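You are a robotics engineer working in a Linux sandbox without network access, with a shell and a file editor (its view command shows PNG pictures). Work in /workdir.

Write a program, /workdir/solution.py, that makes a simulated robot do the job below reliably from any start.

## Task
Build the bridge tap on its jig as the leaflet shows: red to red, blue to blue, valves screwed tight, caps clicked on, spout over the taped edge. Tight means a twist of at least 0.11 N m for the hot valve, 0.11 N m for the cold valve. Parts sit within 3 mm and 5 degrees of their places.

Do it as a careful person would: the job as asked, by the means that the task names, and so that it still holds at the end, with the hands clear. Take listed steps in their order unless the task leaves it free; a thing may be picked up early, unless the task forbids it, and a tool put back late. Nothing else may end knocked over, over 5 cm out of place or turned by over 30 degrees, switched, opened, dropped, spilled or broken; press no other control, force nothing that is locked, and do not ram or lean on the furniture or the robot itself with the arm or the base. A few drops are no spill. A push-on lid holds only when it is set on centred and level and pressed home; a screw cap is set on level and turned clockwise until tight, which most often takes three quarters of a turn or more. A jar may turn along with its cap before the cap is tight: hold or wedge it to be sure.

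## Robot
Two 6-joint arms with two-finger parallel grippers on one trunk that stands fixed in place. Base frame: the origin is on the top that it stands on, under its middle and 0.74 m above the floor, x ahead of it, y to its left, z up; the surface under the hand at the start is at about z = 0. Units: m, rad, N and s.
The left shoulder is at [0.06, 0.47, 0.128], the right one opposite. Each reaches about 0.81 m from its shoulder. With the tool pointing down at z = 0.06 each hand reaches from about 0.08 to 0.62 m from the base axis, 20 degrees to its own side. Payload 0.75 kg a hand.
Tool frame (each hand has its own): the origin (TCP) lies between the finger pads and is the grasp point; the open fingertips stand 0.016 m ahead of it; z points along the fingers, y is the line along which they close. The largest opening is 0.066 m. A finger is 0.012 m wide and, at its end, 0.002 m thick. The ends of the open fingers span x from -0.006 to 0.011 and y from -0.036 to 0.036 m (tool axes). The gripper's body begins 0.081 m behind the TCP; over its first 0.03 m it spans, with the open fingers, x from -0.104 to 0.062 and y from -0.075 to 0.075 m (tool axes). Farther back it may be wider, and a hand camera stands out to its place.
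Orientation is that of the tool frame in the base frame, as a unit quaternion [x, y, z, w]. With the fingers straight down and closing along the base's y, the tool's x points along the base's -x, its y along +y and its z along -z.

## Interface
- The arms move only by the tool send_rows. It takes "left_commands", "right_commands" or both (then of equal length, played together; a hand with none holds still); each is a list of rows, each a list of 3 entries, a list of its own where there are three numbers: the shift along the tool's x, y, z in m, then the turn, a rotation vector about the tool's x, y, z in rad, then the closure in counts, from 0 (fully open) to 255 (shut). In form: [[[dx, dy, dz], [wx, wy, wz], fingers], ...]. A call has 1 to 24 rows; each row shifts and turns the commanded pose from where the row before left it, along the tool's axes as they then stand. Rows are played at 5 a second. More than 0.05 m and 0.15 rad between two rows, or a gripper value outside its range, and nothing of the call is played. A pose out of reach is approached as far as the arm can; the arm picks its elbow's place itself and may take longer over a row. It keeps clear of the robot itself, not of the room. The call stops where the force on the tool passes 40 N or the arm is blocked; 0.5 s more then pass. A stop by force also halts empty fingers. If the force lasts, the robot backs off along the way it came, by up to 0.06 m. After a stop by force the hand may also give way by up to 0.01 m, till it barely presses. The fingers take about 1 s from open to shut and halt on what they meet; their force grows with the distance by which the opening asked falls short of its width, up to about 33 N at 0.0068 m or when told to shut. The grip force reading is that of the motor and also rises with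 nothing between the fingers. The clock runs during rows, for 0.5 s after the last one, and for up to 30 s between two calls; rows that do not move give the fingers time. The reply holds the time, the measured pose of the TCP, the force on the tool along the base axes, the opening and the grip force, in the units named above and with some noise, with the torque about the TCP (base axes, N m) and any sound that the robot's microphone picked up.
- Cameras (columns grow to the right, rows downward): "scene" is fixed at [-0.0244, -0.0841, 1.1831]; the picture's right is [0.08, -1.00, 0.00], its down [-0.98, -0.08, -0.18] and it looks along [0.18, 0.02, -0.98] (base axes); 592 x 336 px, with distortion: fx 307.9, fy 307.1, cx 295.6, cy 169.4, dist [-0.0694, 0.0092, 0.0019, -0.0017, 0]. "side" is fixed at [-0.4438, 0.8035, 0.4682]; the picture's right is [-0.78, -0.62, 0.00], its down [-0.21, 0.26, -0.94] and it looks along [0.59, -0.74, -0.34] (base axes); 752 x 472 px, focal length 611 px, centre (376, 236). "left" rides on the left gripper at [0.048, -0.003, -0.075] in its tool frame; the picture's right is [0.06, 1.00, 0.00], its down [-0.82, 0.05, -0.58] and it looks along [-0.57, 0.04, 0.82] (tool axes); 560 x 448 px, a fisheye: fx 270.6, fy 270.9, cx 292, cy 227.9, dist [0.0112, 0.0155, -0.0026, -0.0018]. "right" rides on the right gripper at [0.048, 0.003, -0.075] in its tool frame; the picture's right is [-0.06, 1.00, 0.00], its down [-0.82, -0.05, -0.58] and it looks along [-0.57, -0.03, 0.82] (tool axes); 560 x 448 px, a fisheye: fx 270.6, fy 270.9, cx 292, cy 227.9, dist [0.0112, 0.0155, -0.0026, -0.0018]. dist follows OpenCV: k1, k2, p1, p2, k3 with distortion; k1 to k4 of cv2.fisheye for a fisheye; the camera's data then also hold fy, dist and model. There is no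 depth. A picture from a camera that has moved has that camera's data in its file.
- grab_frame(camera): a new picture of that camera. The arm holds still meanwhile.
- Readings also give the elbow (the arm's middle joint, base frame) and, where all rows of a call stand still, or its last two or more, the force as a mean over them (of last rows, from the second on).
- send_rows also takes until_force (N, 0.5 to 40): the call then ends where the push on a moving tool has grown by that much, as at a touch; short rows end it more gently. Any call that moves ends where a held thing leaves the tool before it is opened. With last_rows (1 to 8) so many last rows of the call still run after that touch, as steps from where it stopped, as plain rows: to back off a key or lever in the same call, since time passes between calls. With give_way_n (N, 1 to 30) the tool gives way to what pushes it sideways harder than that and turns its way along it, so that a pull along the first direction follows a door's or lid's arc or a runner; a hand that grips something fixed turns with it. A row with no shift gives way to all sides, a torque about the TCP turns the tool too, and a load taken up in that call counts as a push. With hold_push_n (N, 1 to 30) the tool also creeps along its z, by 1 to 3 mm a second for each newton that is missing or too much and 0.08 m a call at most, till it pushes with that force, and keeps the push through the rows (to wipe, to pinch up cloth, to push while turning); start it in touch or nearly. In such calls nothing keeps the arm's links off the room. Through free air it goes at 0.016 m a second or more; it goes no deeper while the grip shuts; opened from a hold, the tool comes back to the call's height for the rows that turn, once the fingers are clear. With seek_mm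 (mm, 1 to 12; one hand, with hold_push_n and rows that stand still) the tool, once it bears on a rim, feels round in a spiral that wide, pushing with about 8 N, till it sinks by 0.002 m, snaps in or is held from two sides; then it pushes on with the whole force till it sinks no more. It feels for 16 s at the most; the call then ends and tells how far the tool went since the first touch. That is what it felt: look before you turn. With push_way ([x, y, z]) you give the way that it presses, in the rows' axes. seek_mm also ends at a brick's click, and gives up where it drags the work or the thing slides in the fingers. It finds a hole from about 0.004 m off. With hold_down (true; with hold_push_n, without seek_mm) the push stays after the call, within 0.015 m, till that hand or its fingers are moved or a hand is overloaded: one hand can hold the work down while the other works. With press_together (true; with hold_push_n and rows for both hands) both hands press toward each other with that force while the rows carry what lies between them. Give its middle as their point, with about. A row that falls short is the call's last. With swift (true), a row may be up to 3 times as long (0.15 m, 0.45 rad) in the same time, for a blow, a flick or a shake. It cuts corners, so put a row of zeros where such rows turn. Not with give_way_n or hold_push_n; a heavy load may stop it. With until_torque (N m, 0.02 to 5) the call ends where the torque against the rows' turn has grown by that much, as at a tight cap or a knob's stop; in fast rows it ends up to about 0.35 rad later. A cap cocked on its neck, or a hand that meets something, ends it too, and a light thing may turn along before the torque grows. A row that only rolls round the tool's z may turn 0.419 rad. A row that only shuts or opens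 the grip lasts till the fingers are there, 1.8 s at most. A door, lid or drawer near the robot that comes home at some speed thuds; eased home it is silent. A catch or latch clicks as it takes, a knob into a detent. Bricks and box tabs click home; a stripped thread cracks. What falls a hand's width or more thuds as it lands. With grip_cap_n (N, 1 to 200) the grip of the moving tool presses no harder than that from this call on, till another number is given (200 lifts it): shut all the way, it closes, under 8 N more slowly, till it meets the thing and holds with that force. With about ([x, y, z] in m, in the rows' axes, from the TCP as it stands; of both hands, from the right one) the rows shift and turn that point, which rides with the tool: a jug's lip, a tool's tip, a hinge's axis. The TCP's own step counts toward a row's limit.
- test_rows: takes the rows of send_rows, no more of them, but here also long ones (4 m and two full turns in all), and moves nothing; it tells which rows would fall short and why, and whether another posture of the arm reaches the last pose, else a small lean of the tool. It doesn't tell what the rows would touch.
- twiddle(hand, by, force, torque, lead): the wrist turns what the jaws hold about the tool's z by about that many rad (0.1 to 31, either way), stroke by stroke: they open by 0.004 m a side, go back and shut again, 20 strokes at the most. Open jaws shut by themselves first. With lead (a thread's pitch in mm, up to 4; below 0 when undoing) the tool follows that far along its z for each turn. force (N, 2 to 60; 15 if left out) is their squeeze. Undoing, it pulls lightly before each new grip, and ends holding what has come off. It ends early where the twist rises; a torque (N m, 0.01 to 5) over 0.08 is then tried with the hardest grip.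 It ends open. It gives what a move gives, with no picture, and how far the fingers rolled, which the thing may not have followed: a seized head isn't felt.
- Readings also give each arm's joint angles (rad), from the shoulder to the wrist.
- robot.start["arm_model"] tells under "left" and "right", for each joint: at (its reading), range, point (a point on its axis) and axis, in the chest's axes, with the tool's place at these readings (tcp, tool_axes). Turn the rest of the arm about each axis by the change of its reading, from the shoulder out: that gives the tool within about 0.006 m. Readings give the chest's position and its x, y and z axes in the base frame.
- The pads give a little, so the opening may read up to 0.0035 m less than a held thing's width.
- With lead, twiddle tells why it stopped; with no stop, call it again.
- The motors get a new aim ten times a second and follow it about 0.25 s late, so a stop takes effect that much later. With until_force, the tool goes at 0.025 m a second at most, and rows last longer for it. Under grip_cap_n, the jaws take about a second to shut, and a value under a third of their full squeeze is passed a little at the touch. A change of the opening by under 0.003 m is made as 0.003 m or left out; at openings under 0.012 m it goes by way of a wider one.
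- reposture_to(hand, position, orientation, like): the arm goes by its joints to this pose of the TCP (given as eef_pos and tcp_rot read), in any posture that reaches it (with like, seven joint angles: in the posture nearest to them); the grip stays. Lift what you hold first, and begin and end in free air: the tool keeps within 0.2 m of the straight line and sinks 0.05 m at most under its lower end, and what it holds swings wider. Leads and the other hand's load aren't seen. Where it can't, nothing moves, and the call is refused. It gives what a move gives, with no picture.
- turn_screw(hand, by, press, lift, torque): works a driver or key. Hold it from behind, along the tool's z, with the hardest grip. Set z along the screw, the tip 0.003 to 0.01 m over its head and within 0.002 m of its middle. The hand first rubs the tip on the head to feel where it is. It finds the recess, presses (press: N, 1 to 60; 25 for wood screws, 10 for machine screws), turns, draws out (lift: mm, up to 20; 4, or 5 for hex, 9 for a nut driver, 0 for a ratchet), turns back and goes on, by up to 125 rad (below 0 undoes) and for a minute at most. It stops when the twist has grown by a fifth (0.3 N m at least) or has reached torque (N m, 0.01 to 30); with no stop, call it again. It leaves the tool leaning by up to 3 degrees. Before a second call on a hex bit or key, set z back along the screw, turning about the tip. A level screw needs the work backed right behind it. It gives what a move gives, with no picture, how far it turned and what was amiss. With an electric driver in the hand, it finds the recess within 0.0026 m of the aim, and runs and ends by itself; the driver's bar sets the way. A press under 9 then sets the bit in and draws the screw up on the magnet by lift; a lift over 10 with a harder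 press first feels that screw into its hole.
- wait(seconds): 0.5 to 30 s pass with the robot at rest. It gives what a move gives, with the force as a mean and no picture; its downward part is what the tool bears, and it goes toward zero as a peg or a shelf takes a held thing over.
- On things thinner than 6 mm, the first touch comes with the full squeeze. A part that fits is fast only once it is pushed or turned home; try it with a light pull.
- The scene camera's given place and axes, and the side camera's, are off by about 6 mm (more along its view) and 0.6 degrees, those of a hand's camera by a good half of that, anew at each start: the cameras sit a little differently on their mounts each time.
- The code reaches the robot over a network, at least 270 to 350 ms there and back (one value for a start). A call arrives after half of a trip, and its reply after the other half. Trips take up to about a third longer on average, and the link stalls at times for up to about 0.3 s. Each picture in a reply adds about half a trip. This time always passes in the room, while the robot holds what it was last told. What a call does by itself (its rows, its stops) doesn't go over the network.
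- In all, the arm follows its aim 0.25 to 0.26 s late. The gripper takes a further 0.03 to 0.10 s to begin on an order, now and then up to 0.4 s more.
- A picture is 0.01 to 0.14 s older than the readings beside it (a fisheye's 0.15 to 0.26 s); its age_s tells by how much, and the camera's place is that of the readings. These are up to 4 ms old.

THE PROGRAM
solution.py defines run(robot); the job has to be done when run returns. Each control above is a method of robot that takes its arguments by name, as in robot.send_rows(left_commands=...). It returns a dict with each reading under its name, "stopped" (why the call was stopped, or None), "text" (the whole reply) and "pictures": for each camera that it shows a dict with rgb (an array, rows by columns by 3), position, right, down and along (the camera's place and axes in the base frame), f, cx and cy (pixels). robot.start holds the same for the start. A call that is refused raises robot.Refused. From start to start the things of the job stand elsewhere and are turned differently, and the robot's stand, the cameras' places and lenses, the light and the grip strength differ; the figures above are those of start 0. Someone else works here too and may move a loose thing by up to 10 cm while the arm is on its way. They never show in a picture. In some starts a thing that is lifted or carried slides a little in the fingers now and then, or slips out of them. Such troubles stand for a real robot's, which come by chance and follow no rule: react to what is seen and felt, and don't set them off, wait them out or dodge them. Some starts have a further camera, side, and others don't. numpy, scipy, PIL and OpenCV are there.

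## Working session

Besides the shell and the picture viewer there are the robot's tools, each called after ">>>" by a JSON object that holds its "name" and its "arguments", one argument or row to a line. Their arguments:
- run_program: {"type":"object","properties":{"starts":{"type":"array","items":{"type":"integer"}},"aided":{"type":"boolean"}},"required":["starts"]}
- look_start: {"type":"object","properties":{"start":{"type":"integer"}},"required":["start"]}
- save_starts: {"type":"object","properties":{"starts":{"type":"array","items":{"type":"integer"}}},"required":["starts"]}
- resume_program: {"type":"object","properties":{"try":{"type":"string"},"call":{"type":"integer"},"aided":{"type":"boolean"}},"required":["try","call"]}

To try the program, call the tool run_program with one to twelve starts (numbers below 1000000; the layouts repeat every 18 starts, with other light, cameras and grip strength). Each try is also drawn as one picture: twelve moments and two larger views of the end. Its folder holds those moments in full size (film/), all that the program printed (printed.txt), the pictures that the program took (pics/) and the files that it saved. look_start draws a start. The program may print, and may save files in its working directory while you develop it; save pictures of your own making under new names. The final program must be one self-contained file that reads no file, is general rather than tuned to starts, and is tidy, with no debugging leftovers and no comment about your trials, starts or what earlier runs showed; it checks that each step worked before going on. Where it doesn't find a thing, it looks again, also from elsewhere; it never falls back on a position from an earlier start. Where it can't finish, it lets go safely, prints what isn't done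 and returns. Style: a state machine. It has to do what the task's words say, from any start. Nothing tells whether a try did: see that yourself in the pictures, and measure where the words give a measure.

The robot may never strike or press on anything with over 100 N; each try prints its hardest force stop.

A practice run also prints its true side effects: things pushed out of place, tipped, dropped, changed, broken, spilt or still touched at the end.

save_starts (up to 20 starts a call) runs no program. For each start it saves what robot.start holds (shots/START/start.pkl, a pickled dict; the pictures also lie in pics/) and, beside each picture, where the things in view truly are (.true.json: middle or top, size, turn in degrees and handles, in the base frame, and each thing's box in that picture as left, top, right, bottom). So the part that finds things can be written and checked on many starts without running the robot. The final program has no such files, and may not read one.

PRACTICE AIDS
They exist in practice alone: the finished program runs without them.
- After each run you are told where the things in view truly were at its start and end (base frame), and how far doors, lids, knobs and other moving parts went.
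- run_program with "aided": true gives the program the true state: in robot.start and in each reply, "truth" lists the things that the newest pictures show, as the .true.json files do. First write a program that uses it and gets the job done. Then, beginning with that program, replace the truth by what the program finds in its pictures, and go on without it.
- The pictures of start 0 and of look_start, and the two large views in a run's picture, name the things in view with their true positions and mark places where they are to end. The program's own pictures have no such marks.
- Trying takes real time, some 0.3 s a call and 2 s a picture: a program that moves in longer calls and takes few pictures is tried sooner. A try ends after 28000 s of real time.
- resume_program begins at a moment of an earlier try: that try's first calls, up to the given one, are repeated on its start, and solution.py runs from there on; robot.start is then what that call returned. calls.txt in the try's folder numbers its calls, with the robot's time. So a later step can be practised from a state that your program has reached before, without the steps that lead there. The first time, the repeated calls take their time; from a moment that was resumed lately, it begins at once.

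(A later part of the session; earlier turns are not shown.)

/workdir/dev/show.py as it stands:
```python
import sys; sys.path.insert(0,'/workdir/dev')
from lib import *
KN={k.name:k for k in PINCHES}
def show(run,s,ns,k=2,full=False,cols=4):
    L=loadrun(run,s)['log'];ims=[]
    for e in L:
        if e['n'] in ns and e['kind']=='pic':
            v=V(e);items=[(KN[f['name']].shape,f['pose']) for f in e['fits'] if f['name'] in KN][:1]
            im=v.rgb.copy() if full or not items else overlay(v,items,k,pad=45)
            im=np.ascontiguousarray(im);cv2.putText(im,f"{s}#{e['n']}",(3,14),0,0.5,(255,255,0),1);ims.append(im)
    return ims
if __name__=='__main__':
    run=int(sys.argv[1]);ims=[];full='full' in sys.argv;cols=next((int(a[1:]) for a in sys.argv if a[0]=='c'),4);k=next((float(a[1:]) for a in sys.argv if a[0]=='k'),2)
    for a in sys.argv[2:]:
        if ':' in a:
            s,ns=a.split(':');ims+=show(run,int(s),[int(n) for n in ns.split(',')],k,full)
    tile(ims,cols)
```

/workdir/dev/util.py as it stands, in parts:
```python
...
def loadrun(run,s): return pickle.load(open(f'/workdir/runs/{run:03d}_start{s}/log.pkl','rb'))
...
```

```bash
cd /workdir && cat src/h_sight.py; awk '/plan:spout/{f=1} f' runs/023_start107/trace.txt | cut -c1-170;  awk '/plan:spout/{f=1} f' runs/023_start91/trace.txt | cut -c1-170
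```

```text
# ---------------------------------------------------------------- measuring a part whose place is roughly known

def doubt_about(pivot, pose, shifts, turns):
    """A covariance in a shape's own frame, from standard deviations along and about the axes of a pivot."""
    matrix = carry(inverse(pose) @ pivot)
    return matrix @ spread(np.array(shifts), np.array(turns)) @ matrix.T


def search_shape(view, shape, guess, doubt, radius, starts=None, screens=()):
    """The best fit of a shape near a guess in the camera's frame, sliding it up to so many pixels first."""
    screens = [*view.screens, *screens]
    hits = [hit for start in starts or [guess] for hit in slide_shape(view, shape, start, radius, 2, screens)]
    fits = [fit_shape(view, shape, guess, doubt, start, (5, 3.5, 2.5, 1.5, 1.2), screens)
            for _, start in sorted(hits, key=lambda hit: -hit[0])[:3]]
    return max(fits, key=lambda fit: fit.score - 0.004 * fit.surprise ** 2, default=Fit(guess))


def sight_resting(view, part, stray=8):
    """Fits a part that rests on the table or on its board; gives its pose in the base frame and the fit."""
    kind, back = part.kind, inverse(view.pose)
    pivot = frame(apply(part.pose, kind.middle))
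    lean, rise = (4, 2) if kind.toppled(part.pose) or kind in (VALVE, SPOUT) else (0.3, 0.7)
    doubt = doubt_about(pivot, part.pose, (stray, stray, rise), (lean, lean, 8))
    yaws = np.array([-2, -1, 0, 1, 2] if kind.symmetry or lean > 1 else [0]) * 0.004 / kind.span
    starts = [back @ pivot @ about_z(yaw) @ inverse(pivot) @ part.pose for yaw in yaws]
    fit = search_shape(view, kind.shape, back @ part.pose, doubt, 2.5 * stray * MM / view.pixel_size(part.middle), starts)
    return view.pose @ fit.pose, fit


def right_way_up(view, part, fit):
    """The pose and fit of a cap or handle, or those of the same part turned over if the hole in its foot says so."""
    pose, other = sight_resting(view, part.turned_over(), 3)
    better = other.evidence > fit.evidence + 1 if part.kind is CAP else other.score > fit.score - 0.05 and upside_down(pose)
    return (pose, other) if better else (part.pose, fit)


def sight_held(view, hand, kind, held, height, screens):
    """Fits the part between the fingers, where it may have swung, or slid down by up to its height over what is below.

    Gives its pose in the tool's frame and the fit."""
    back, down, fits = inverse(hand.mount), -hand.pose[2, :3] * [1, 0, 1], []
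    for slid in np.arange(0, np.clip(height, 0.001, 0.013), 0.006):
        guess = frame(slid * down) @ held
        doubt = doubt_about(frame(PINCH), guess, (2.5, 0.6, 2.5), (1.5, 5, 3))
        starts = [back @ frame(PINCH) @ about_y(angle * DEG) @ frame(-PINCH) @ guess for angle in (-10, -5, 0, 5, 10)]
        fits.append(search_shape(view, kind.shape, back @ guess, doubt, 18, starts, screens))
    fit = max(fits, key=lambda fit: fit.score - 0.004 * fit.surprise ** 2 + 0.04 * (fit is fits[0]))
    return hand.mount @ fit.pose, fit


def sight_assembly(view, shape, pose, site, screens=()):
    """Fits the jig with what is on it; gives its pose in the base frame as seen from here, and the fit."""
    doubt = doubt_about(site, pose, (1.2, 1.2, 0.8), (0.15, 0.15, 0.15))
    fit = search_shape(view, shape, inverse(view.pose) @ pose, doubt, 6, screens=screens)
    return view.pose @ fit.pose, fit


def sight_seated(view, kind, seat, rises, screens):
    """Fits a part that is on its seat, or stuck above it by one of the rises; gives its pose in the base frame and the fit."""
    back = inverse(view.pose)
    yaws = {VALVE: (-20, 0, 20), HANDLE: range(-40, 45, 10), SPOUT: range(-12, 13, 4)}.get(kind, (0,))
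    doubt = doubt_about(seat, seat, (0.7, 0.7, 4), (2, 2, 0.5 if kind is BODY else 10))
    fits = [search_shape(view, kind.shape, back @ shift(z=rise) @ seat, doubt, 4,
                         [back @ shift(z=rise) @ seat @ about_z(yaw * DEG) for yaw in yaws], screens) for rise in rises]
    fit = max(fits, key=lambda fit: fit.score - 0.004 * fit.surprise ** 2 + 0.08 * (fit is fits[0]))
    return view.pose @ fit.pose, fit
[611 t=1336] plan:spout
  right tilt 55 price 1.7 final True w 21+15
[611 t=1336] approach:spout
  #617 fit spout 0.71 n=167 sur=1.2 d=[-4.1  0.5 -2.3] r=[ 0.4 -0.1 -0.9]
[617 t=1353] grasp:spout
  settle 1x [ 0.6 -0.7 -2.2] [ 0.1  0.4 -1.4] [0.6 0.2 0.3]
  settle 1x [-0.3  0.9  2.8] [-0.5  0.1  0.3] [-0.8  0.2  0.1]
  width 20.3 F [-0.7  0.8 -4.6]
[624 t=1370] align:spout
  #625 fit spout 0.61 n=142 sur=1.4 d=[ 4.2 -5.5 -0.7] r=[-5.2 -3.9  0.1]
  #625 fit spout 0.60 n=142 sur=2.3 d=[ 4.2 -5.3  5.1] r=[-5.1 -3.8  0.1]
  #625 fit spout 0.53 n=145 sur=2.5 d=[ 4.2 -5.5  5.6] r=[-3.8 -2.6 -0.4]
  #625 fit assembly 0.72 n=449 sur=0.7 d=[-0.5 -0.5  0.1] r=[0. 0. 0.]
  settle 5x [ 1.9 -0.7  0. ] [-0.1 -0.3  1.6] [0.3 0.3 0.3]
[631 t=1381] enter:spout
  settle 1x [-0.1 -0.3 12.6] [-1.3 -0.9  6.4] [0.3 0.7 1.3]
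  settle 1x [-1.3 -0.9  5.4] [0.2 1.1 1.7] [0.8 0.2 1.7]
  #634 fit spout 0.59 n=143 sur=0.2 d=[ 0.2 -0.2 -0. ] r=[-0.  -0.1 -0. ]
  #634 fit spout 0.60 n=145 sur=1.1 d=[-0.1  0.   2.6] r=[ 0.7  0.7 -0.3]
  #634 fit spout 0.54 n=146 sur=2.6 d=[-0.4  0.3  6.2] r=[ 1.3  1.3 -0.5]
  entered insert depth 4.4 lean 0.8
[634 t=1385] insert:spout
  #637 {'hold_push_n': 5} [] F=[4.8, 3.3, 4.3] w=0.0203 z=0.2077
  #638 fit spout 0.57 n=134 sur=0.4 d=[ 0.1 -0.3 -0.9] r=[-0.2  0.1 -0. ]
  settle 2x [0.  1.1 0. ] [-0.2  0.9  0.1] [ 0.8 -0.6 -0.3]
[640 t=1396] release:spout
  foot-seat [ 0.2 -0.9 -1.9] lean 1.0
[646 t=1406] check:spout
  #647 fit assembly 0.68 n=468 sur=1.1 d=[ 0.7  0.  -0.1] r=[ 0.1  0.  -0.1]
  #647 fit spout 0.59 n=239 sur=1.2 d=[-0.1  0.1 -3.7] r=[-0.3 -1.4  2. ]
  #647 fit spout 0.36 n=256 sur=2.1 d=[ 0.1  0.  -0.7] r=[-0.1 -4.2 -3.9]
  #647 fit spout 0.30 n=254 sur=1.4 d=[-0.3  0.1  2.6] r=[-1.2 -2.   0.1]
  #647 fit spout 0.29 n=254 sur=1.2 d=[-0.4  0.1 -1.5] r=[ 0.  -2.  -0.8]
  #647 fit spout 0.28 n=254 sur=2.1 d=[-0.4  0.1 -7.2] r=[ 0.7 -1.8 -1. ]
  CHECK seen [ 0.1 -0.1 -3.7  0.3  1.4  2. ] tick_off
[500 t=1093] plan:spout
  right tilt 55 price 1.6 final True w 21+15
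[500 t=1093] approach:spout
  #504 fit spout 0.71 n=168 sur=0.8 d=[-0.9  4.  -1.1] r=[ 0.1 -0.1 -0.1]
[504 t=1106] grasp:spout
  settle 0x [-0.4 -0.4  1. ] [-0.4 -0.4  1. ] [-0.2 -0.2  0.4]
  settle 2x [ 0.3 -0.1  2.1] [ 0.5  0.2 -0.2] [-1.1 -0.7  0.2]
  width 20.2 F [-0.4  0.3 -4.1]
[511 t=1123] align:spout
  #512 fit spout 0.73 n=137 sur=1.0 d=[ 2.4 -3.5 -0.5] r=[-3.7 -2.6 -0.1]
  #512 fit spout 0.72 n=137 sur=2.3 d=[ 2.4 -3.3  5.3] r=[-3.7 -2.5 -0.1]
  #512 fit spout 0.65 n=139 sur=4.1 d=[ 2.5 -3.4 10.1] r=[-3.4 -2.3 -0.2]
  #512 fit assembly 0.76 n=407 sur=1.1 d=[ 0.1 -0.2  0.5] r=[ 0.1 -0.   0.1]
  settle 6x [-0.   0.2  6.3] [-0.4 -0.7 -2.4] [-0.2 -0.4  0.4]
[519 t=1136] enter:spout
  settle 1x [-0.4 -0.7  8.6] [-0.1  0.5 -1.3] [-1.1  0.5  0.2]
  #521 fit spout 0.69 n=137 sur=0.1 d=[ 0.  -0.1 -0. ] r=[-0.2 -0.  -0. ]
  #521 fit spout 0.68 n=137 sur=2.3 d=[-0.   0.1  5.8] r=[-0.1  0.  -0. ]
  #521 fit spout 0.62 n=139 sur=3.4 d=[-0.3  0.4  8.5] r=[ 0.9  0.7 -0.1]
  entered insert depth 8.3 lean 1.2
[521 t=1137] insert:spout
  #524 {'hold_push_n': 5} [] F=[0.3, 0.1, 5.2] w=0.0202 z=0.2092
  #525 fit spout 0.72 n=136 sur=0.2 d=[ 0.6 -0.5  0. ] r=[-0.5 -0.7  0.2]
  settle 0x [-0.9  0.2  0. ] [-0.9  0.2 -0. ] [-0.2  0.   0.1]
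[525 t=1144] release:spout
  foot-seat [ 0.9 -0.2 -1. ] lean 0.1
[531 t=1157] check:spout
  #532 fit assembly 0.72 n=486 sur=0.6 d=[-0.4  0.5 -0.1] r=[0.1 0.  0. ]
  #532 fit spout 0.71 n=235 sur=1.1 d=[-0.   0.  -3.3] r=[-0.1 -1.3  2.1]
  #532 fit spout 0.71 n=235 sur=2.6 d=[  0.    0.1 -10. ] r=[ 0.  -1.3  2. ]
  #532 fit spout 0.42 n=250 sur=1.5 d=[-0.  -0.1 -4.8] r=[ 0.8 -1.7 -0.2]
  #532 fit spout 0.35 n=252 sur=1.1 d=[-0.4  0.1 -1.9] r=[-1.  -1.3  1.5]
  #532 fit spout 0.32 n=252 sur=2.0 d=[-0.4  0.1 -7.2] r=[-0.2 -1.3  1. ]
  CHECK seen [ 0.  -0.  -3.3  0.1  1.3  2.1] tick_off
```

```bash
cd /workdir && awk '/plan:spout/{f=1} f' runs/023_start104/trace.txt | cut -c1-150 | awk '!/fit spout/ || last!=$1 {print} {last=$1}' | head -100
```

```text
[499 t=1011] plan:spout
  right tilt 55f price 2.0 final True w 21+15
[499 t=1011] approach:spout
  #503 fit spout 0.78 n=164 sur=1.2 d=[-0.7  0.8 -2.5] r=[0.6 0.  0.2]
[503 t=1024] grasp:spout
  settle 2x [ 1.1  0.8 -4.1] [-0.5  1.8 -0.7] [-0.5  0.4  0.6]
  settle 3x [ 1.3 -1.2  0.3] [ 0.3  0.4 -0.5] [ 0.1  0.5 -0. ]
  width 20.0 F [-0.6  0.5 -4.9]
[513 t=1045] align:spout
  #514 fit spout 0.58 n=95 sur=1.6 d=[ 0.1 -1.7  0.4] r=[-4.4 -1.1 -0.2]
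  #514 fit assembly 0.62 n=531 sur=1.6 d=[-0.2 -0.   0.5] r=[ 0.  -0.2  0.1]
  settle 6x [-1.   1.5  1.7] [ 0.  -0.6  0.9] [ 0.  -0.4  0.4]
[521 t=1057] enter:spout
  settle 1x [ 0.  -0.6 11.9] [-0.   0.1 -0.9] [-1.   1.1 -0.1]
  #523 fit spout 0.61 n=93 sur=0.8 d=[-0.1  0.1  1.2] r=[-0.8 -0.3 -0.2]
  entered insert depth 6.7 lean 1.9
[523 t=1059] insert:spout
  #526 {'hold_push_n': 5} [] F=[-1.3, 0.8, 5.0] w=0.02 z=0.2119
  #527 {'hold_push_n': 12} [] F=[1.6, 0.5, 8.7] w=0.02 z=0.2109
  #528 {'hold_push_n': 1} [] F=[-3.5, 0.7, -0.8] w=0.02 z=0.2104
  #529 fit spout 0.61 n=92 sur=0.7 d=[ 0.5 -2.1  0.5] r=[-2.7 -0.7 -0.2]
[530 t=1073] align:spout
  #531 fit spout 0.60 n=93 sur=0.6 d=[-0.2  1.9 -0.7] r=[ 2.1  0.1 -0.2]
  #531 fit assembly 0.64 n=602 sur=1.2 d=[-0.2  0.1 -0.1] r=[ 0.  -0.1  0.1]
  settle 1x [-1.1  1.   3.3] [0.1 0.  1.7] [-0.4 -0.4  0.1]
[533 t=1077] enter:spout
  settle 1x [ 0.1  0.  12.7] [ 1.2 -0.5  3.1] [ 0.  -0.3 -0.3]
  #535 fit spout 0.57 n=94 sur=0.3 d=[ 0.2 -0.6 -0.2] r=[-0.9 -0.3 -0.2]
  entered insert depth 4.1 lean 1.1
[535 t=1080] insert:spout
  #538 {'hold_push_n': 5} [] F=[-2.0, 0.2, 4.3] w=0.02 z=0.2133
  #539 {'hold_push_n': 12} [] F=[0.4, -1.5, 9.9] w=0.02 z=0.2123
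  #540 {'hold_push_n': 1} [] F=[-1.8, 2.2, 1.2] w=0.02 z=0.2113
  #541 fit spout 0.55 n=96 sur=1.4 d=[ 0.3 -3.2  1.7] r=[-5.  -0.7  0.4]
[542 t=1094] align:spout
  #543 fit spout 0.59 n=97 sur=1.0 d=[-0.1  2.8 -0.8] r=[ 4.2  0.3 -0. ]
  #543 fit assembly 0.62 n=636 sur=1.0 d=[-0.3  0.1  0.1] r=[0.  0.  0.1]
  settle 1x [ 1.8 -0.6  4.1] [-0.3 -0.2  0.2] [0.1 0.2 0.5]
[545 t=1098] enter:spout
  settle 1x [-0.3 -0.2 11.2] [ 0.1 -0.9  2. ] [-0.6  0.6  0.6]
  #547 fit spout 0.58 n=100 sur=1.1 d=[-0.2  0.1 -2.5] r=[-0.8 -0.2  0. ]
  entered insert depth 7.6 lean 1.5
[547 t=1100] insert:spout
  #550 {'hold_push_n': 5} [] F=[-1.6, 0.1, 5.0] w=0.02 z=0.2136
  #551 {'hold_push_n': 12} [] F=[1.3, -0.8, 11.3] w=0.02 z=0.2133
  #552 {'hold_push_n': 1} [] F=[-2.5, 1.2, 1.2] w=0.02 z=0.2131
  #553 fit spout 0.55 n=99 sur=0.5 d=[ 0.3 -1.9  0.4] r=[-1.8  0.  -0.3]
[554 t=1114] align:spout
  #555 fit spout 0.52 n=99 sur=0.6 d=[-0.   1.4  1.1] r=[ 1.7 -0.1 -0.1]
  #555 fit assembly 0.63 n=658 sur=1.1 d=[-0.1  0.3 -0. ] r=[ 0.1 -0.   0.1]
  settle 5x [ 0.2 -0.9  4. ] [-0.   0.2 -1.8] [ 0.2 -0.1  0.4]
[561 t=1124] enter:spout
  settle 1x [-0.   0.2  9.2] [-0.4  0.3  2.4] [-0.5  0.9  0.2]
  #563 fit spout 0.55 n=99 sur=0.4 d=[-0.2  0.2 -0.8] r=[0.4 0.3 0.1]
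  entered insert depth 5.4 lean 1.2
[563 t=1126] insert:spout
  #566 {'hold_push_n': 5} [] F=[1.9, 4.1, 6.9] w=0.02 z=0.2127
  #567 {'hold_push_n': 12} [] F=[2.2, 1.6, 10.3] w=0.02 z=0.2124
  #568 {'hold_push_n': 1} [] F=[-0.8, 2.9, 1.0] w=0.02 z=0.2124
  #569 fit spout 0.57 n=98 sur=1.4 d=[ 0.5 -2.6  1.8] r=[-4.3 -1.   0.7]
[570 t=1140] align:spout
  #571 fit spout 0.58 n=101 sur=1.3 d=[-0.5  3.8 -1.9] r=[ 4.6  0.4 -0.4]
  #571 fit assembly 0.60 n=640 sur=0.8 d=[0.  0.1 0.3] r=[ 0.  -0.   0.1]
  settle 3x [0.5 0.4 3. ] [0.  0.2 1.8] [-0.1 -0.8  0.1]
[575 t=1147] enter:spout
  settle 1x [ 0.   0.2 12.8] [-0.4  0.5  3.7] [-1.3  0.8 -0. ]
  settle 1x [-0.4  0.5  2.7] [0.8 1.1 3.2] [-1.1  0.4 -0.1]
  #578 {'hold_push_n': 8, 'seek_mm': 3} ['the right tool went since the first touch: [-0.0011, 0.0009, -0.0085]', 'stopped in row 7 (right hand): it s
  #579 fit spout 0.53 n=99 sur=1.9 d=[ 0.2 -4.1  1.7] r=[-6.8 -0.7  0.4]
  entered insert depth 11.9 lean 6.8
[579 t=1154] insert:spout
  #581 {'hold_push_n': 5} [] F=[4.6, 12.8, 4.1] w=0.0204 z=0.2111
  #582 {'hold_push_n': 12} [] F=[3.3, 10.8, 9.6] w=0.0204 z=0.2105
  #583 {'hold_push_n': 1} [] F=[2.3, 13.9, 2.3] w=0.0204 z=0.2106
  #584 fit spout 0.51 n=103 sur=1.7 d=[ 1.6 -4.3 -1.9] r=[-2.6 -0.6 -0.5]
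[585 t=1166] align:spout
  #586 fit spout 0.56 n=96 sur=1.4 d=[-0.7  3.6  1.8] r=[4.8 0.9 1.3]
  #586 fit assembly 0.71 n=542 sur=1.3 d=[-0.1  0.6  0.3] r=[0.1 0.  0.2]
  settle 2x [-0.3  1.   5.1] [0.2 0.1 0.9] [-1.   0.5 -0.6]
[589 t=1172] enter:spout
  settle 1x [ 0.2  0.1 11.9] [-0.8  0.5  1.6] [ 0.   0.7 -0.9]
  #591 fit spout 0.52 n=95 sur=0.9 d=[-0.2 -1.9  0.1] r=[-3.7 -0.1 -0.1]
  entered insert depth 5.3 lean 3.7
[591 t=1175] insert:spout
  #594 {'hold_push_n': 5} [] F=[0.4, 4.6, 5.0] w=0.02 z=0.2121
  #595 {'hold_push_n': 12} [] F=[0.5, 1.8, 9.9] w=0.02 z=0.2119
  #596 {'hold_push_n': 1} [] F=[-1.6, 5.7, 2.6] w=0.0204 z=0.2119
  #597 fit spout 0.55 n=99 sur=1.1 d=[ 0.6 -2.1  0.1] r=[-2.  -0.5  1.5]
[597 t=1186] withdraw:spout
  TROUBLE the part does not go on
[600 t=1192] align:spout
  #601 fit spout 0.59 n=96 sur=0.8 d=[-0.2  2.4 -0.6] r=[ 3.5  0.3 -0. ]
  #601 fit assembly 0.70 n=556 sur=1.1 d=[-0.4  0.1  0.5] r=[ 0.1 -0.   0.1]
  settle 2x [-1.4 -0.9  1.8] [-0.3 -0.2  0.2] [-0.2 -0.3  0.1]
[604 t=1198] enter:spout
  settle 1x [-0.3 -0.2 11.2] [ 0.  -0.4  2. ] [-1.2  0.2 -0.1]
  #606 fit spout 0.61 n=96 sur=0.2 d=[-0.2  0.1 -0.3] r=[ 0.1  0.3 -0. ]
  entered insert depth 5.2 lean 1.1
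[606 t=1199] insert:spout
  #609 {'hold_push_n': 5} [] F=[1.4, 5.2, 5.0] w=0.02 z=0.2104
```

```bash
cd /workdir && for s in 90 97 102 103 95; do echo "=== $s"; grep -n "TROUBLE" -B7 -A6 runs/023_start$s/trace.txt | cut -c1-165; done; echo; grep -c "withdraw:" runs/023_*/trace.txt
```

```text
=== 90
200-  right tilt 45f price 1.3 final True w 21+15
201-[228 t=562] approach:valve (red)
202-  #232 fit valve 0.68 n=138 sur=0.3 d=[ 0.5  0.5 -0.2] r=[-0.1  0.7 -0.1]
203-[232 t=573] grasp:valve (red)
204-  settle 2x [ 1.7 -0.7  0.7] [ 0.3  0.9 -0.3] [ 0.2 -0.1  0.2]
205-  settle 1x [0.4 2.7 2.6] [ 0.7 -0.2  0.4] [-0.7 -0.4  0.2]
206-  #239 {} ['stopped in row 6 (right hand): the held thing left the tool'] F=[0.4, 2.0, -3.1] w=0.0 z=0.0684
207:  TROUBLE the part is not between the fingers
208-[241 t=590] search:valve (red)
209-  #244 view at [142.2 -80.6 304.8] 274 spots 1 kinds 1.2 s
210-  #244 SEEN valve red [ 82.6 -87.5   9.8] lean 92 merit 0.97 kept  
211-  #244 SEEN valve blue [182.1  65.2   8.3] lean 91 merit 0.96 ignored  
212-[244 t=596] examine:valve (red)
213-  #246 view at [151.2 -28.9 177.5] 9 spots 6 kinds 1.3 s
=== 97
276-  right tilt 0 price 0.1 final True w 32+15
277-[331 t=705] approach:valve shroud (blue)
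278-  #337 fit valve shroud 0.76 n=70 sur=0.2 d=[ 0.4 -0.2  0.1] r=[ 0.  -0.1  0. ]
279-[337 t=723] grasp:valve shroud (blue)
280-  settle 2x [-0.3 -1.  -7.2] [ 0.2 -1.1  0.2] [-0.3  0.6 -0.1]
281-  settle 2x [ 2.9  0.7 -1. ] [0.  0.  0.6] [-0.5  0.6  0. ]
282-  #345 {} ['stopped in row 6 (right hand): the held thing left the tool'] F=[-0.4, -1.7, -2.2] w=0.0 z=0.0661
283:  TROUBLE the part is not between the fingers
284-[347 t=741] search:valve shroud (blue)
285-  #350 view at [145.1 -29.3 310.4] 241 spots 1 kinds 0.7 s
286-  #350 SEEN valve shroud None [153.7 -32.   11.5] lean 0 merit 1.18 kept  
287-  #350 SEEN valve shroud None [363.2 -97.3  14.9] lean 91 merit 0.53 kept  
288-[350 t=746] examine:valve shroud (blue)
289-  #352 view at [115.6  38.1 160.5] 9 spots 6 kinds 0.8 s
=== 102
70-[90 t=220] plan:base flange (blue)
71-  right tilt 20 price 1.0 final True w 50+15
72-[90 t=220] approach:base flange (blue)
73-  #96 fit base flange 0.80 n=220 sur=0.5 d=[-0.5  0.5 -0.3] r=[ 0. -0.  0.]
74-[96 t=238] grasp:base flange (blue)
75-  settle 2x [ 0.3  1.6 -5.6] [-0.2  1.4  2.5] [ 0.4 -0.3 -0.1]
76-  settle 2x [-0.2 -0.2  3.5] [-0.   0.6 -1.2] [ 0.5  0.  -0.2]
77:  TROUBLE the part is not between the fingers
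78-[105 t=254] search:base flange (blue)
79-  #109 view at [171.6 105.4 308.4] 327 spots 1 kinds 0.3 s
80-  #109 SEEN base flange None [134.3 262.7   7.9] lean 0 merit 0.90 kept  
81-  #109 SEEN base flange None [304.3 233.8   7.7] lean 177 merit 0.58 ignored  
82-  #109 SEEN base flange None [152.7  -4.1   8. ] lean 0 merit 0.57 ignored  
83-[109 t=262] examine:base flange (blue)
=== 103
299-[337 t=734] plan:cross handle (red)
300-  right tilt 0 price 3.7 final False w 21+15
301-[337 t=734] approach:cross handle (red)
302-  #340 fit cross handle 0.57 n=183 sur=0.4 d=[-0.3  0.2  0.1] r=[0. 0. 3.]
303-[340 t=742] grasp:cross handle (red)
304-  settle 2x [-0.6  0.5 -3.9] [ 0.3  0.4 -0.6] [-0.  -0.3  0.1]
305-  settle 5x [ 1.  -0.1  2.6] [-2.1 -1.5 -4.3] [-0.3  0.4  0.1]
306:  TROUBLE the fingers do not get round the part
307-[350 t=759] search:cross handle (red)
308-  #354 view at [473.3 -91.2 313.2] 225 spots 1 kinds 1.1 s
309-  #354 SEEN cross handle None [442.7 -74.9   8. ] lean 0 merit 0.90 kept  
310-[354 t=769] examine:cross handle (red)
311-  #356 view at [ 455.  -143.6  177.9] 9 spots 6 kinds 2.3 s
312-  #356 fit cross handle 0.53 n=187 sur=0.3 d=[-0.6  0.1 -0. ] r=[-0.   0.   2.5]
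=== 95
141-  #154 fit tap body 0.25 n=361 sur=1.6 d=[ 0.8  0.3 -2.9] r=[ 0.8 -0.8  0. ]
142-  #154 fit tap body 0.24 n=366 sur=1.7 d=[ 0.5 -0.1  2.6] r=[-0.7 -1.1 -0.6]
143-  CHECK seen [ 0.1 -0.1 -0.  -0.2 -0.1  0. ] tick_off
144-[154 t=363] plan:valve (red)
145-  right tilt 65 price 1.7 final True w 21+15
146-[154 t=363] approach:valve (red)
147-  #158 fit valve 0.10 n=141 sur=2.5 d=[-4.5 22.   0.9] r=[-0.1  0.6 -6.1]
148:  TROUBLE the part is not where it was
149-[159 t=379] search:valve (red)
150-  #162 view at [ 487.6 -468.3  308.1] 216 spots 1 kinds 0.4 s
151-  #162 SEEN valve red [ 448.4 -494.8    9.3] lean 91 merit 0.93 kept  
152-[162 t=384] examine:valve (red)
153-  #164 view at [ 515.4 -520.5  188.9] 9 spots 6 kinds 0.5 s
154-  #164 fit valve 0.68 n=161 sur=0.4 d=[-0.1 -0.5 -0.9] r=[ 0.6 -0.5  0.5]

runs/023_start101/trace.txt:0
runs/023_start102/trace.txt:0
runs/023_start103/trace.txt:0
runs/023_start104/trace.txt:1
runs/023_start106/trace.txt:0
runs/023_start107/trace.txt:0
runs/023_start90/trace.txt:0
runs/023_start91/trace.txt:0
runs/023_start93/trace.txt:0
runs/023_start95/trace.txt:0
runs/023_start97/trace.txt:0
runs/023_start98/trace.txt:0
```

```bash
cd /workdir && awk '/plan:spout/{f=1} f' runs/023_start104/trace.txt | cut -c1-150 | awk '!/fit spout/ || last!=$1 {print} {last=$1}' | tail -n +100; cd dev; python3 - <<'E'
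from lib import *
L=loadrun(23,104)['log']
for e in L:
    if 513<=e['n']<=533 or 598<=e['n']<=645:
        if e['kind']!='pic': print(e['n'],e['tag'][:8],np.array(e['r']['right_eef_pos'])*1e3,e['r']['right_contact_force'],e['kw'].get('hold_push_n',''))
E
```

```text
  #609 {'hold_push_n': 5} [] F=[1.4, 5.2, 5.0] w=0.02 z=0.2104
  #610 {'hold_push_n': 12} [] F=[0.3, -0.3, 8.6] w=0.02 z=0.2092
  #611 {'hold_push_n': 1} [] F=[1.4, 6.0, 3.6] w=0.02 z=0.2091
  #612 fit spout 0.61 n=94 sur=0.6 d=[ 0.  -1.5 -0.2] r=[-1.8  0.1  0.6]
[613 t=1213] align:spout
  #614 fit spout 0.60 n=94 sur=0.7 d=[-0.4  1.8 -0.3] r=[ 2.1  0.4 -0.8]
  #614 fit assembly 0.67 n=563 sur=0.7 d=[0.1 0.3 0. ] r=[ 0.1 -0.   0. ]
  settle 5x [-0.3  0.5  3.6] [-0.1  0.1 -1.4] [-0.1 -0.3 -0.4]
[620 t=1223] enter:spout
  settle 1x [-0.1  0.1  9.6] [ 0.4 -0.4  2.8] [-0.9  0.6 -0.8]
  #622 fit spout 0.63 n=93 sur=0.2 d=[ 0.1 -0.3  0.3] r=[-0.4 -0.1  0.1]
  entered insert depth 3.9 lean 1.3
[622 t=1225] insert:spout
  #625 {'hold_push_n': 5} [] F=[0.9, 5.1, 6.1] w=0.02 z=0.2094
  #626 {'hold_push_n': 12} [] F=[-0.1, 1.1, 9.9] w=0.02 z=0.209
  #627 {'hold_push_n': 1} [] F=[1.0, 5.6, 3.8] w=0.02 z=0.209
  #628 fit spout 0.61 n=93 sur=0.6 d=[ 0.2 -1.2 -0.2] r=[-1.4 -0.1  0.7]
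[629 t=1239] align:spout
  #630 fit spout 0.69 n=100 sur=2.4 d=[-0.5  2.8 -1.6] r=[ 6.4  1.8 -2.1]
  #630 fit assembly 0.69 n=532 sur=1.0 d=[-0.5  0.4  0. ] r=[0.1 0.  0.1]
  settle 2x [0.5 0.8 2.6] [ 0.  -0.1  1.5] [-0.7  1.  -0.7]
[633 t=1245] enter:spout
  settle 1x [ 0.  -0.1 12.5] [-0.5 -0.9 -1.2] [-0.3 -0.1 -0.4]
  #635 fit spout 0.74 n=99 sur=0.8 d=[ 0.2 -0.5 -0.1] r=[-0.3 -0.1 -1.2]
  entered insert depth 8.2 lean 0.5
[635 t=1248] insert:spout
  #638 {'hold_push_n': 5} [] F=[-0.1, -1.7, 2.6] w=0.02 z=0.196
  #639 fit spout 0.78 n=88 sur=0.7 d=[-0.1 -0.7 -0.2] r=[-0.7  0.1 -1.2]
  settle 2x [-0.1  0.5  0. ] [0.3 0.8 0. ] [ 0.6 -0.9 -0.6]
[641 t=1258] release:spout
  foot-seat [-0.3 -0.8 -2.6] lean 1.1
[649 t=1274] check:spout
  #650 fit assembly 0.66 n=1096 sur=1.4 d=[0.9 0.7 0.7] r=[ 0.1  0.  -0.1]
  CHECK seen [-0.1  0.  -4.8  0.5  1.2 -0.9] tick_off
513 bring:sp [348.5  87.7 240.9] [-3.4, -4.9, -4.3] 
515 align:sp [343.9  85.4 232.5] [4.0, 5.5, -0.7] 
516 align:sp [345.8  84.  231.7] [0.6, 1.4, -2.9] 
517 align:sp [346.5  83.8 230.9] [1.1, 2.5, -2.5] 
518 align:sp [345.3  83.4 231. ] [2.8, 4.1, -1.8] 
519 align:sp [344.4  83.4 231.2] [4.2, 5.3, -1.5] 
520 align:sp [344.1  84.  232.5] [2.9, 2.3, -1.3] 
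521 align:sp [344.4  83.3 231.7] [1.8, 1.7, -3.9] 
522 enter:sp [345.7  85.  219.1] [-2.4, -1.8, -2.2] 
524 insert:s [344.2  83.7 212.2] [4.4, 7.8, -2.3] 
525 insert:s [344.9  84.4 212. ] [0.9, 0.4, 7.5] 
526 insert:s [344.9  84.4 211.9] [-1.3, 0.8, 5.0] 5
527 insert:s [344.9  84.6 210.9] [1.6, 0.5, 8.7] 12
528 insert:s [344.6  84.6 210.4] [-3.5, 0.7, -0.8] 1
530 withdraw [346.   81.7 243.8] [-0.1, -1.5, -4.7] 
532 align:sp [344.7  83.7 232.2] [1.2, 1.3, -1.0] 
533 align:sp [345.5  83.1 230.7] [-1.8, -0.8, -1.6] 
598 withdraw [349.6  77.4 245.4] [-1.2, -1.2, -3.9] 
599 recover: [350.2  77.7 248.4] [-0.6, -0.3, -3.1] 
600 bring:sp [348.3  82.2 241.6] [5.0, 4.1, -3.2] 
602 align:sp [344.6  80.6 229.4] [-0.4, -0.7, -1.6] 
603 align:sp [345.5  81.7 229.2] [0.0, -0.7, -0.9] 
604 align:sp [345.4  81.2 227.8] [-1.2, -2.3, -1.9] 
605 enter:sp [346.2  81.9 218.8] [-2.4, -4.0, -1.9] 
607 insert:s [346.2  82.1 211.5] [1.9, 5.7, 2.8] 
608 insert:s [346.   82.5 210.9] [0.9, 2.6, 9.1] 
609 insert:s [345.7  82.6 210.4] [1.4, 5.2, 5.0] 5
610 insert:s [345.9  82.5 209.2] [0.3, -0.3, 8.6] 12
611 insert:s [345.9  82.5 209.1] [1.4, 6.0, 3.6] 1
613 withdraw [347.   81.2 246.5] [-2.1, -0.9, -3.1] 
615 align:sp [346.   81.7 231.4] [0.9, 0.0, -1.6] 
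616 align:sp [345.6  80.6 226.8] [-0.4, -0.6, -1.7] 
617 align:sp [345.1  81.5 228. ] [1.0, 1.0, -1.9] 
618 align:sp [346.   81.8 227.8] [-0.1, 0.3, -1.6] 
619 align:sp [345.9  81.4 226. ] [0.3, 0.0, -1.7] 
620 align:sp [346.   81.6 226.5] [-2.9, -2.4, -1.4] 
621 enter:sp [347.1  81.9 219.8] [-0.9, -0.1, -1.9] 
623 insert:s [345.8  82.3 210.7] [-0.6, -0.4, 1.2] 
624 insert:s [346.   82.5 209.7] [0.9, 3.2, 7.0] 
625 insert:s [345.7  82.4 209.4] [0.9, 5.1, 6.1] 5
626 insert:s [345.5  82.2 209. ] [-0.1, 1.1, 9.9] 12
627 insert:s [345.4  82.2 209. ] [1.0, 5.6, 3.8] 1
629 withdraw [345.6  79.6 247.2] [-2.0, -1.5, -4.0] 
631 align:sp [344.8  86.5 232.7] [-3.4, -5.0, -3.4] 
632 align:sp [344.8  86.6 232.8] [-1.6, -1.1, -1.5] 
633 align:sp [345.2  86.1 231.7] [-1.3, -1.8, -2.8] 
634 enter:sp [343.9  85.  218.1] [1.8, 2.4, -1.5] 
636 insert:s [345.   85.1 211.1] [-0.2, 0.1, -1.4] 
637 insert:s [345.1  85.1 198.7] [0.7, 2.4, -1.2] 
638 insert:s [344.9  85.4 196. ] [-0.1, -1.7, 2.6] 5
640 insert:s [344.7  85.4 195.9] [0.7, -1.6, 5.2] 
641 insert:s [344.7  85.3 196. ] [1.5, 1.7, 5.9] 
642 release: [344.6  85.3 196. ] [3.4, 4.0, 5.3] 
643 release: [344.3  84.5 193.7] [2.9, 2.5, 1.2] 
644 release: [342.6  83.  199.4] [-0.7, -0.6, -2.3] 
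645 release: [344.8  83.8 207.7] [0.0, -0.9, -1.7] 
```

```bash
cd /workdir/dev && python3 show.py 23 104:514,523,529,531 full c2; awk '/plan:spout/{f=1} f' ../runs/022_start86/trace.txt | cut -c1-150 | awk '!/fit spout/ || last!=$1 {print} {last=$1}' | head -30
```

```text
[584 t=1267] plan:spout
  right tilt 55f price 1.9 final True w 21+15
[584 t=1267] approach:spout
  #589 fit spout 0.74 n=167 sur=1.3 d=[-1.1  0.7 -2.6] r=[0.1 0.  0.3]
[589 t=1282] grasp:spout
  settle 2x [ 0.2  1.  -3.7] [-0.3 -0.4 -2.3] [-0.5  0.3 -0.2]
  settle 1x [ 1.1 -0.4  1.4] [ 0.2 -0.5  0.7] [-0.3  0.  -0.1]
  width 20.1 F [ 0.3  0.7 -3.6]
[597 t=1301] align:spout
  #598 fit spout 0.71 n=94 sur=0.4 d=[0.1 0.1 0.4] r=[ 0.3  0.2 -0.1]
  #598 fit assembly 0.59 n=524 sur=0.9 d=[ 0.3 -0.2  0.5] r=[ 0.  -0.1  0. ]
  settle 6x [-2.5 -0.1  0.6] [-1.7 -0.9  1.3] [-0.4  0.4 -0.2]
[605 t=1313] enter:spout
  settle 1x [-1.7 -0.9 12.3] [-0.  -0.   0.1] [-1.1 -0.   0.6]
  #607 fit spout 0.72 n=92 sur=0.3 d=[-0.   0.   0.9] r=[ 0.  0. -0.]
  entered insert depth 6.0 lean 1.0
[607 t=1314] insert:spout
  #610 {'hold_push_n': 5} [] F=[-0.4, -1.6, 5.7] w=0.0201 z=0.1971
  #611 fit spout 0.71 n=78 sur=0.3 d=[ 0.2 -1.2  0.1] r=[-1.1 -0.1 -0.1]
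  settle 0x [ 0.3  0.8 -0. ] [ 0.3  0.8 -0. ] [-0.1 -0.2 -0.1]
  foot-seat [-0.3 -0.8 -2.3] lean 0.3
[618 t=1338] check:spout
  #619 fit assembly 0.64 n=861 sur=1.8 d=[1.9 0.2 0.2] r=[-0.1 -0.1 -0.1]
  CHECK seen [-0.  -0.1 -4.4  0.6  1.5 -0.4] choose TRUTH swan-neck spout [283. 100. 235.] [0.136, 0.333] yaw -90.0 tilt 2
```

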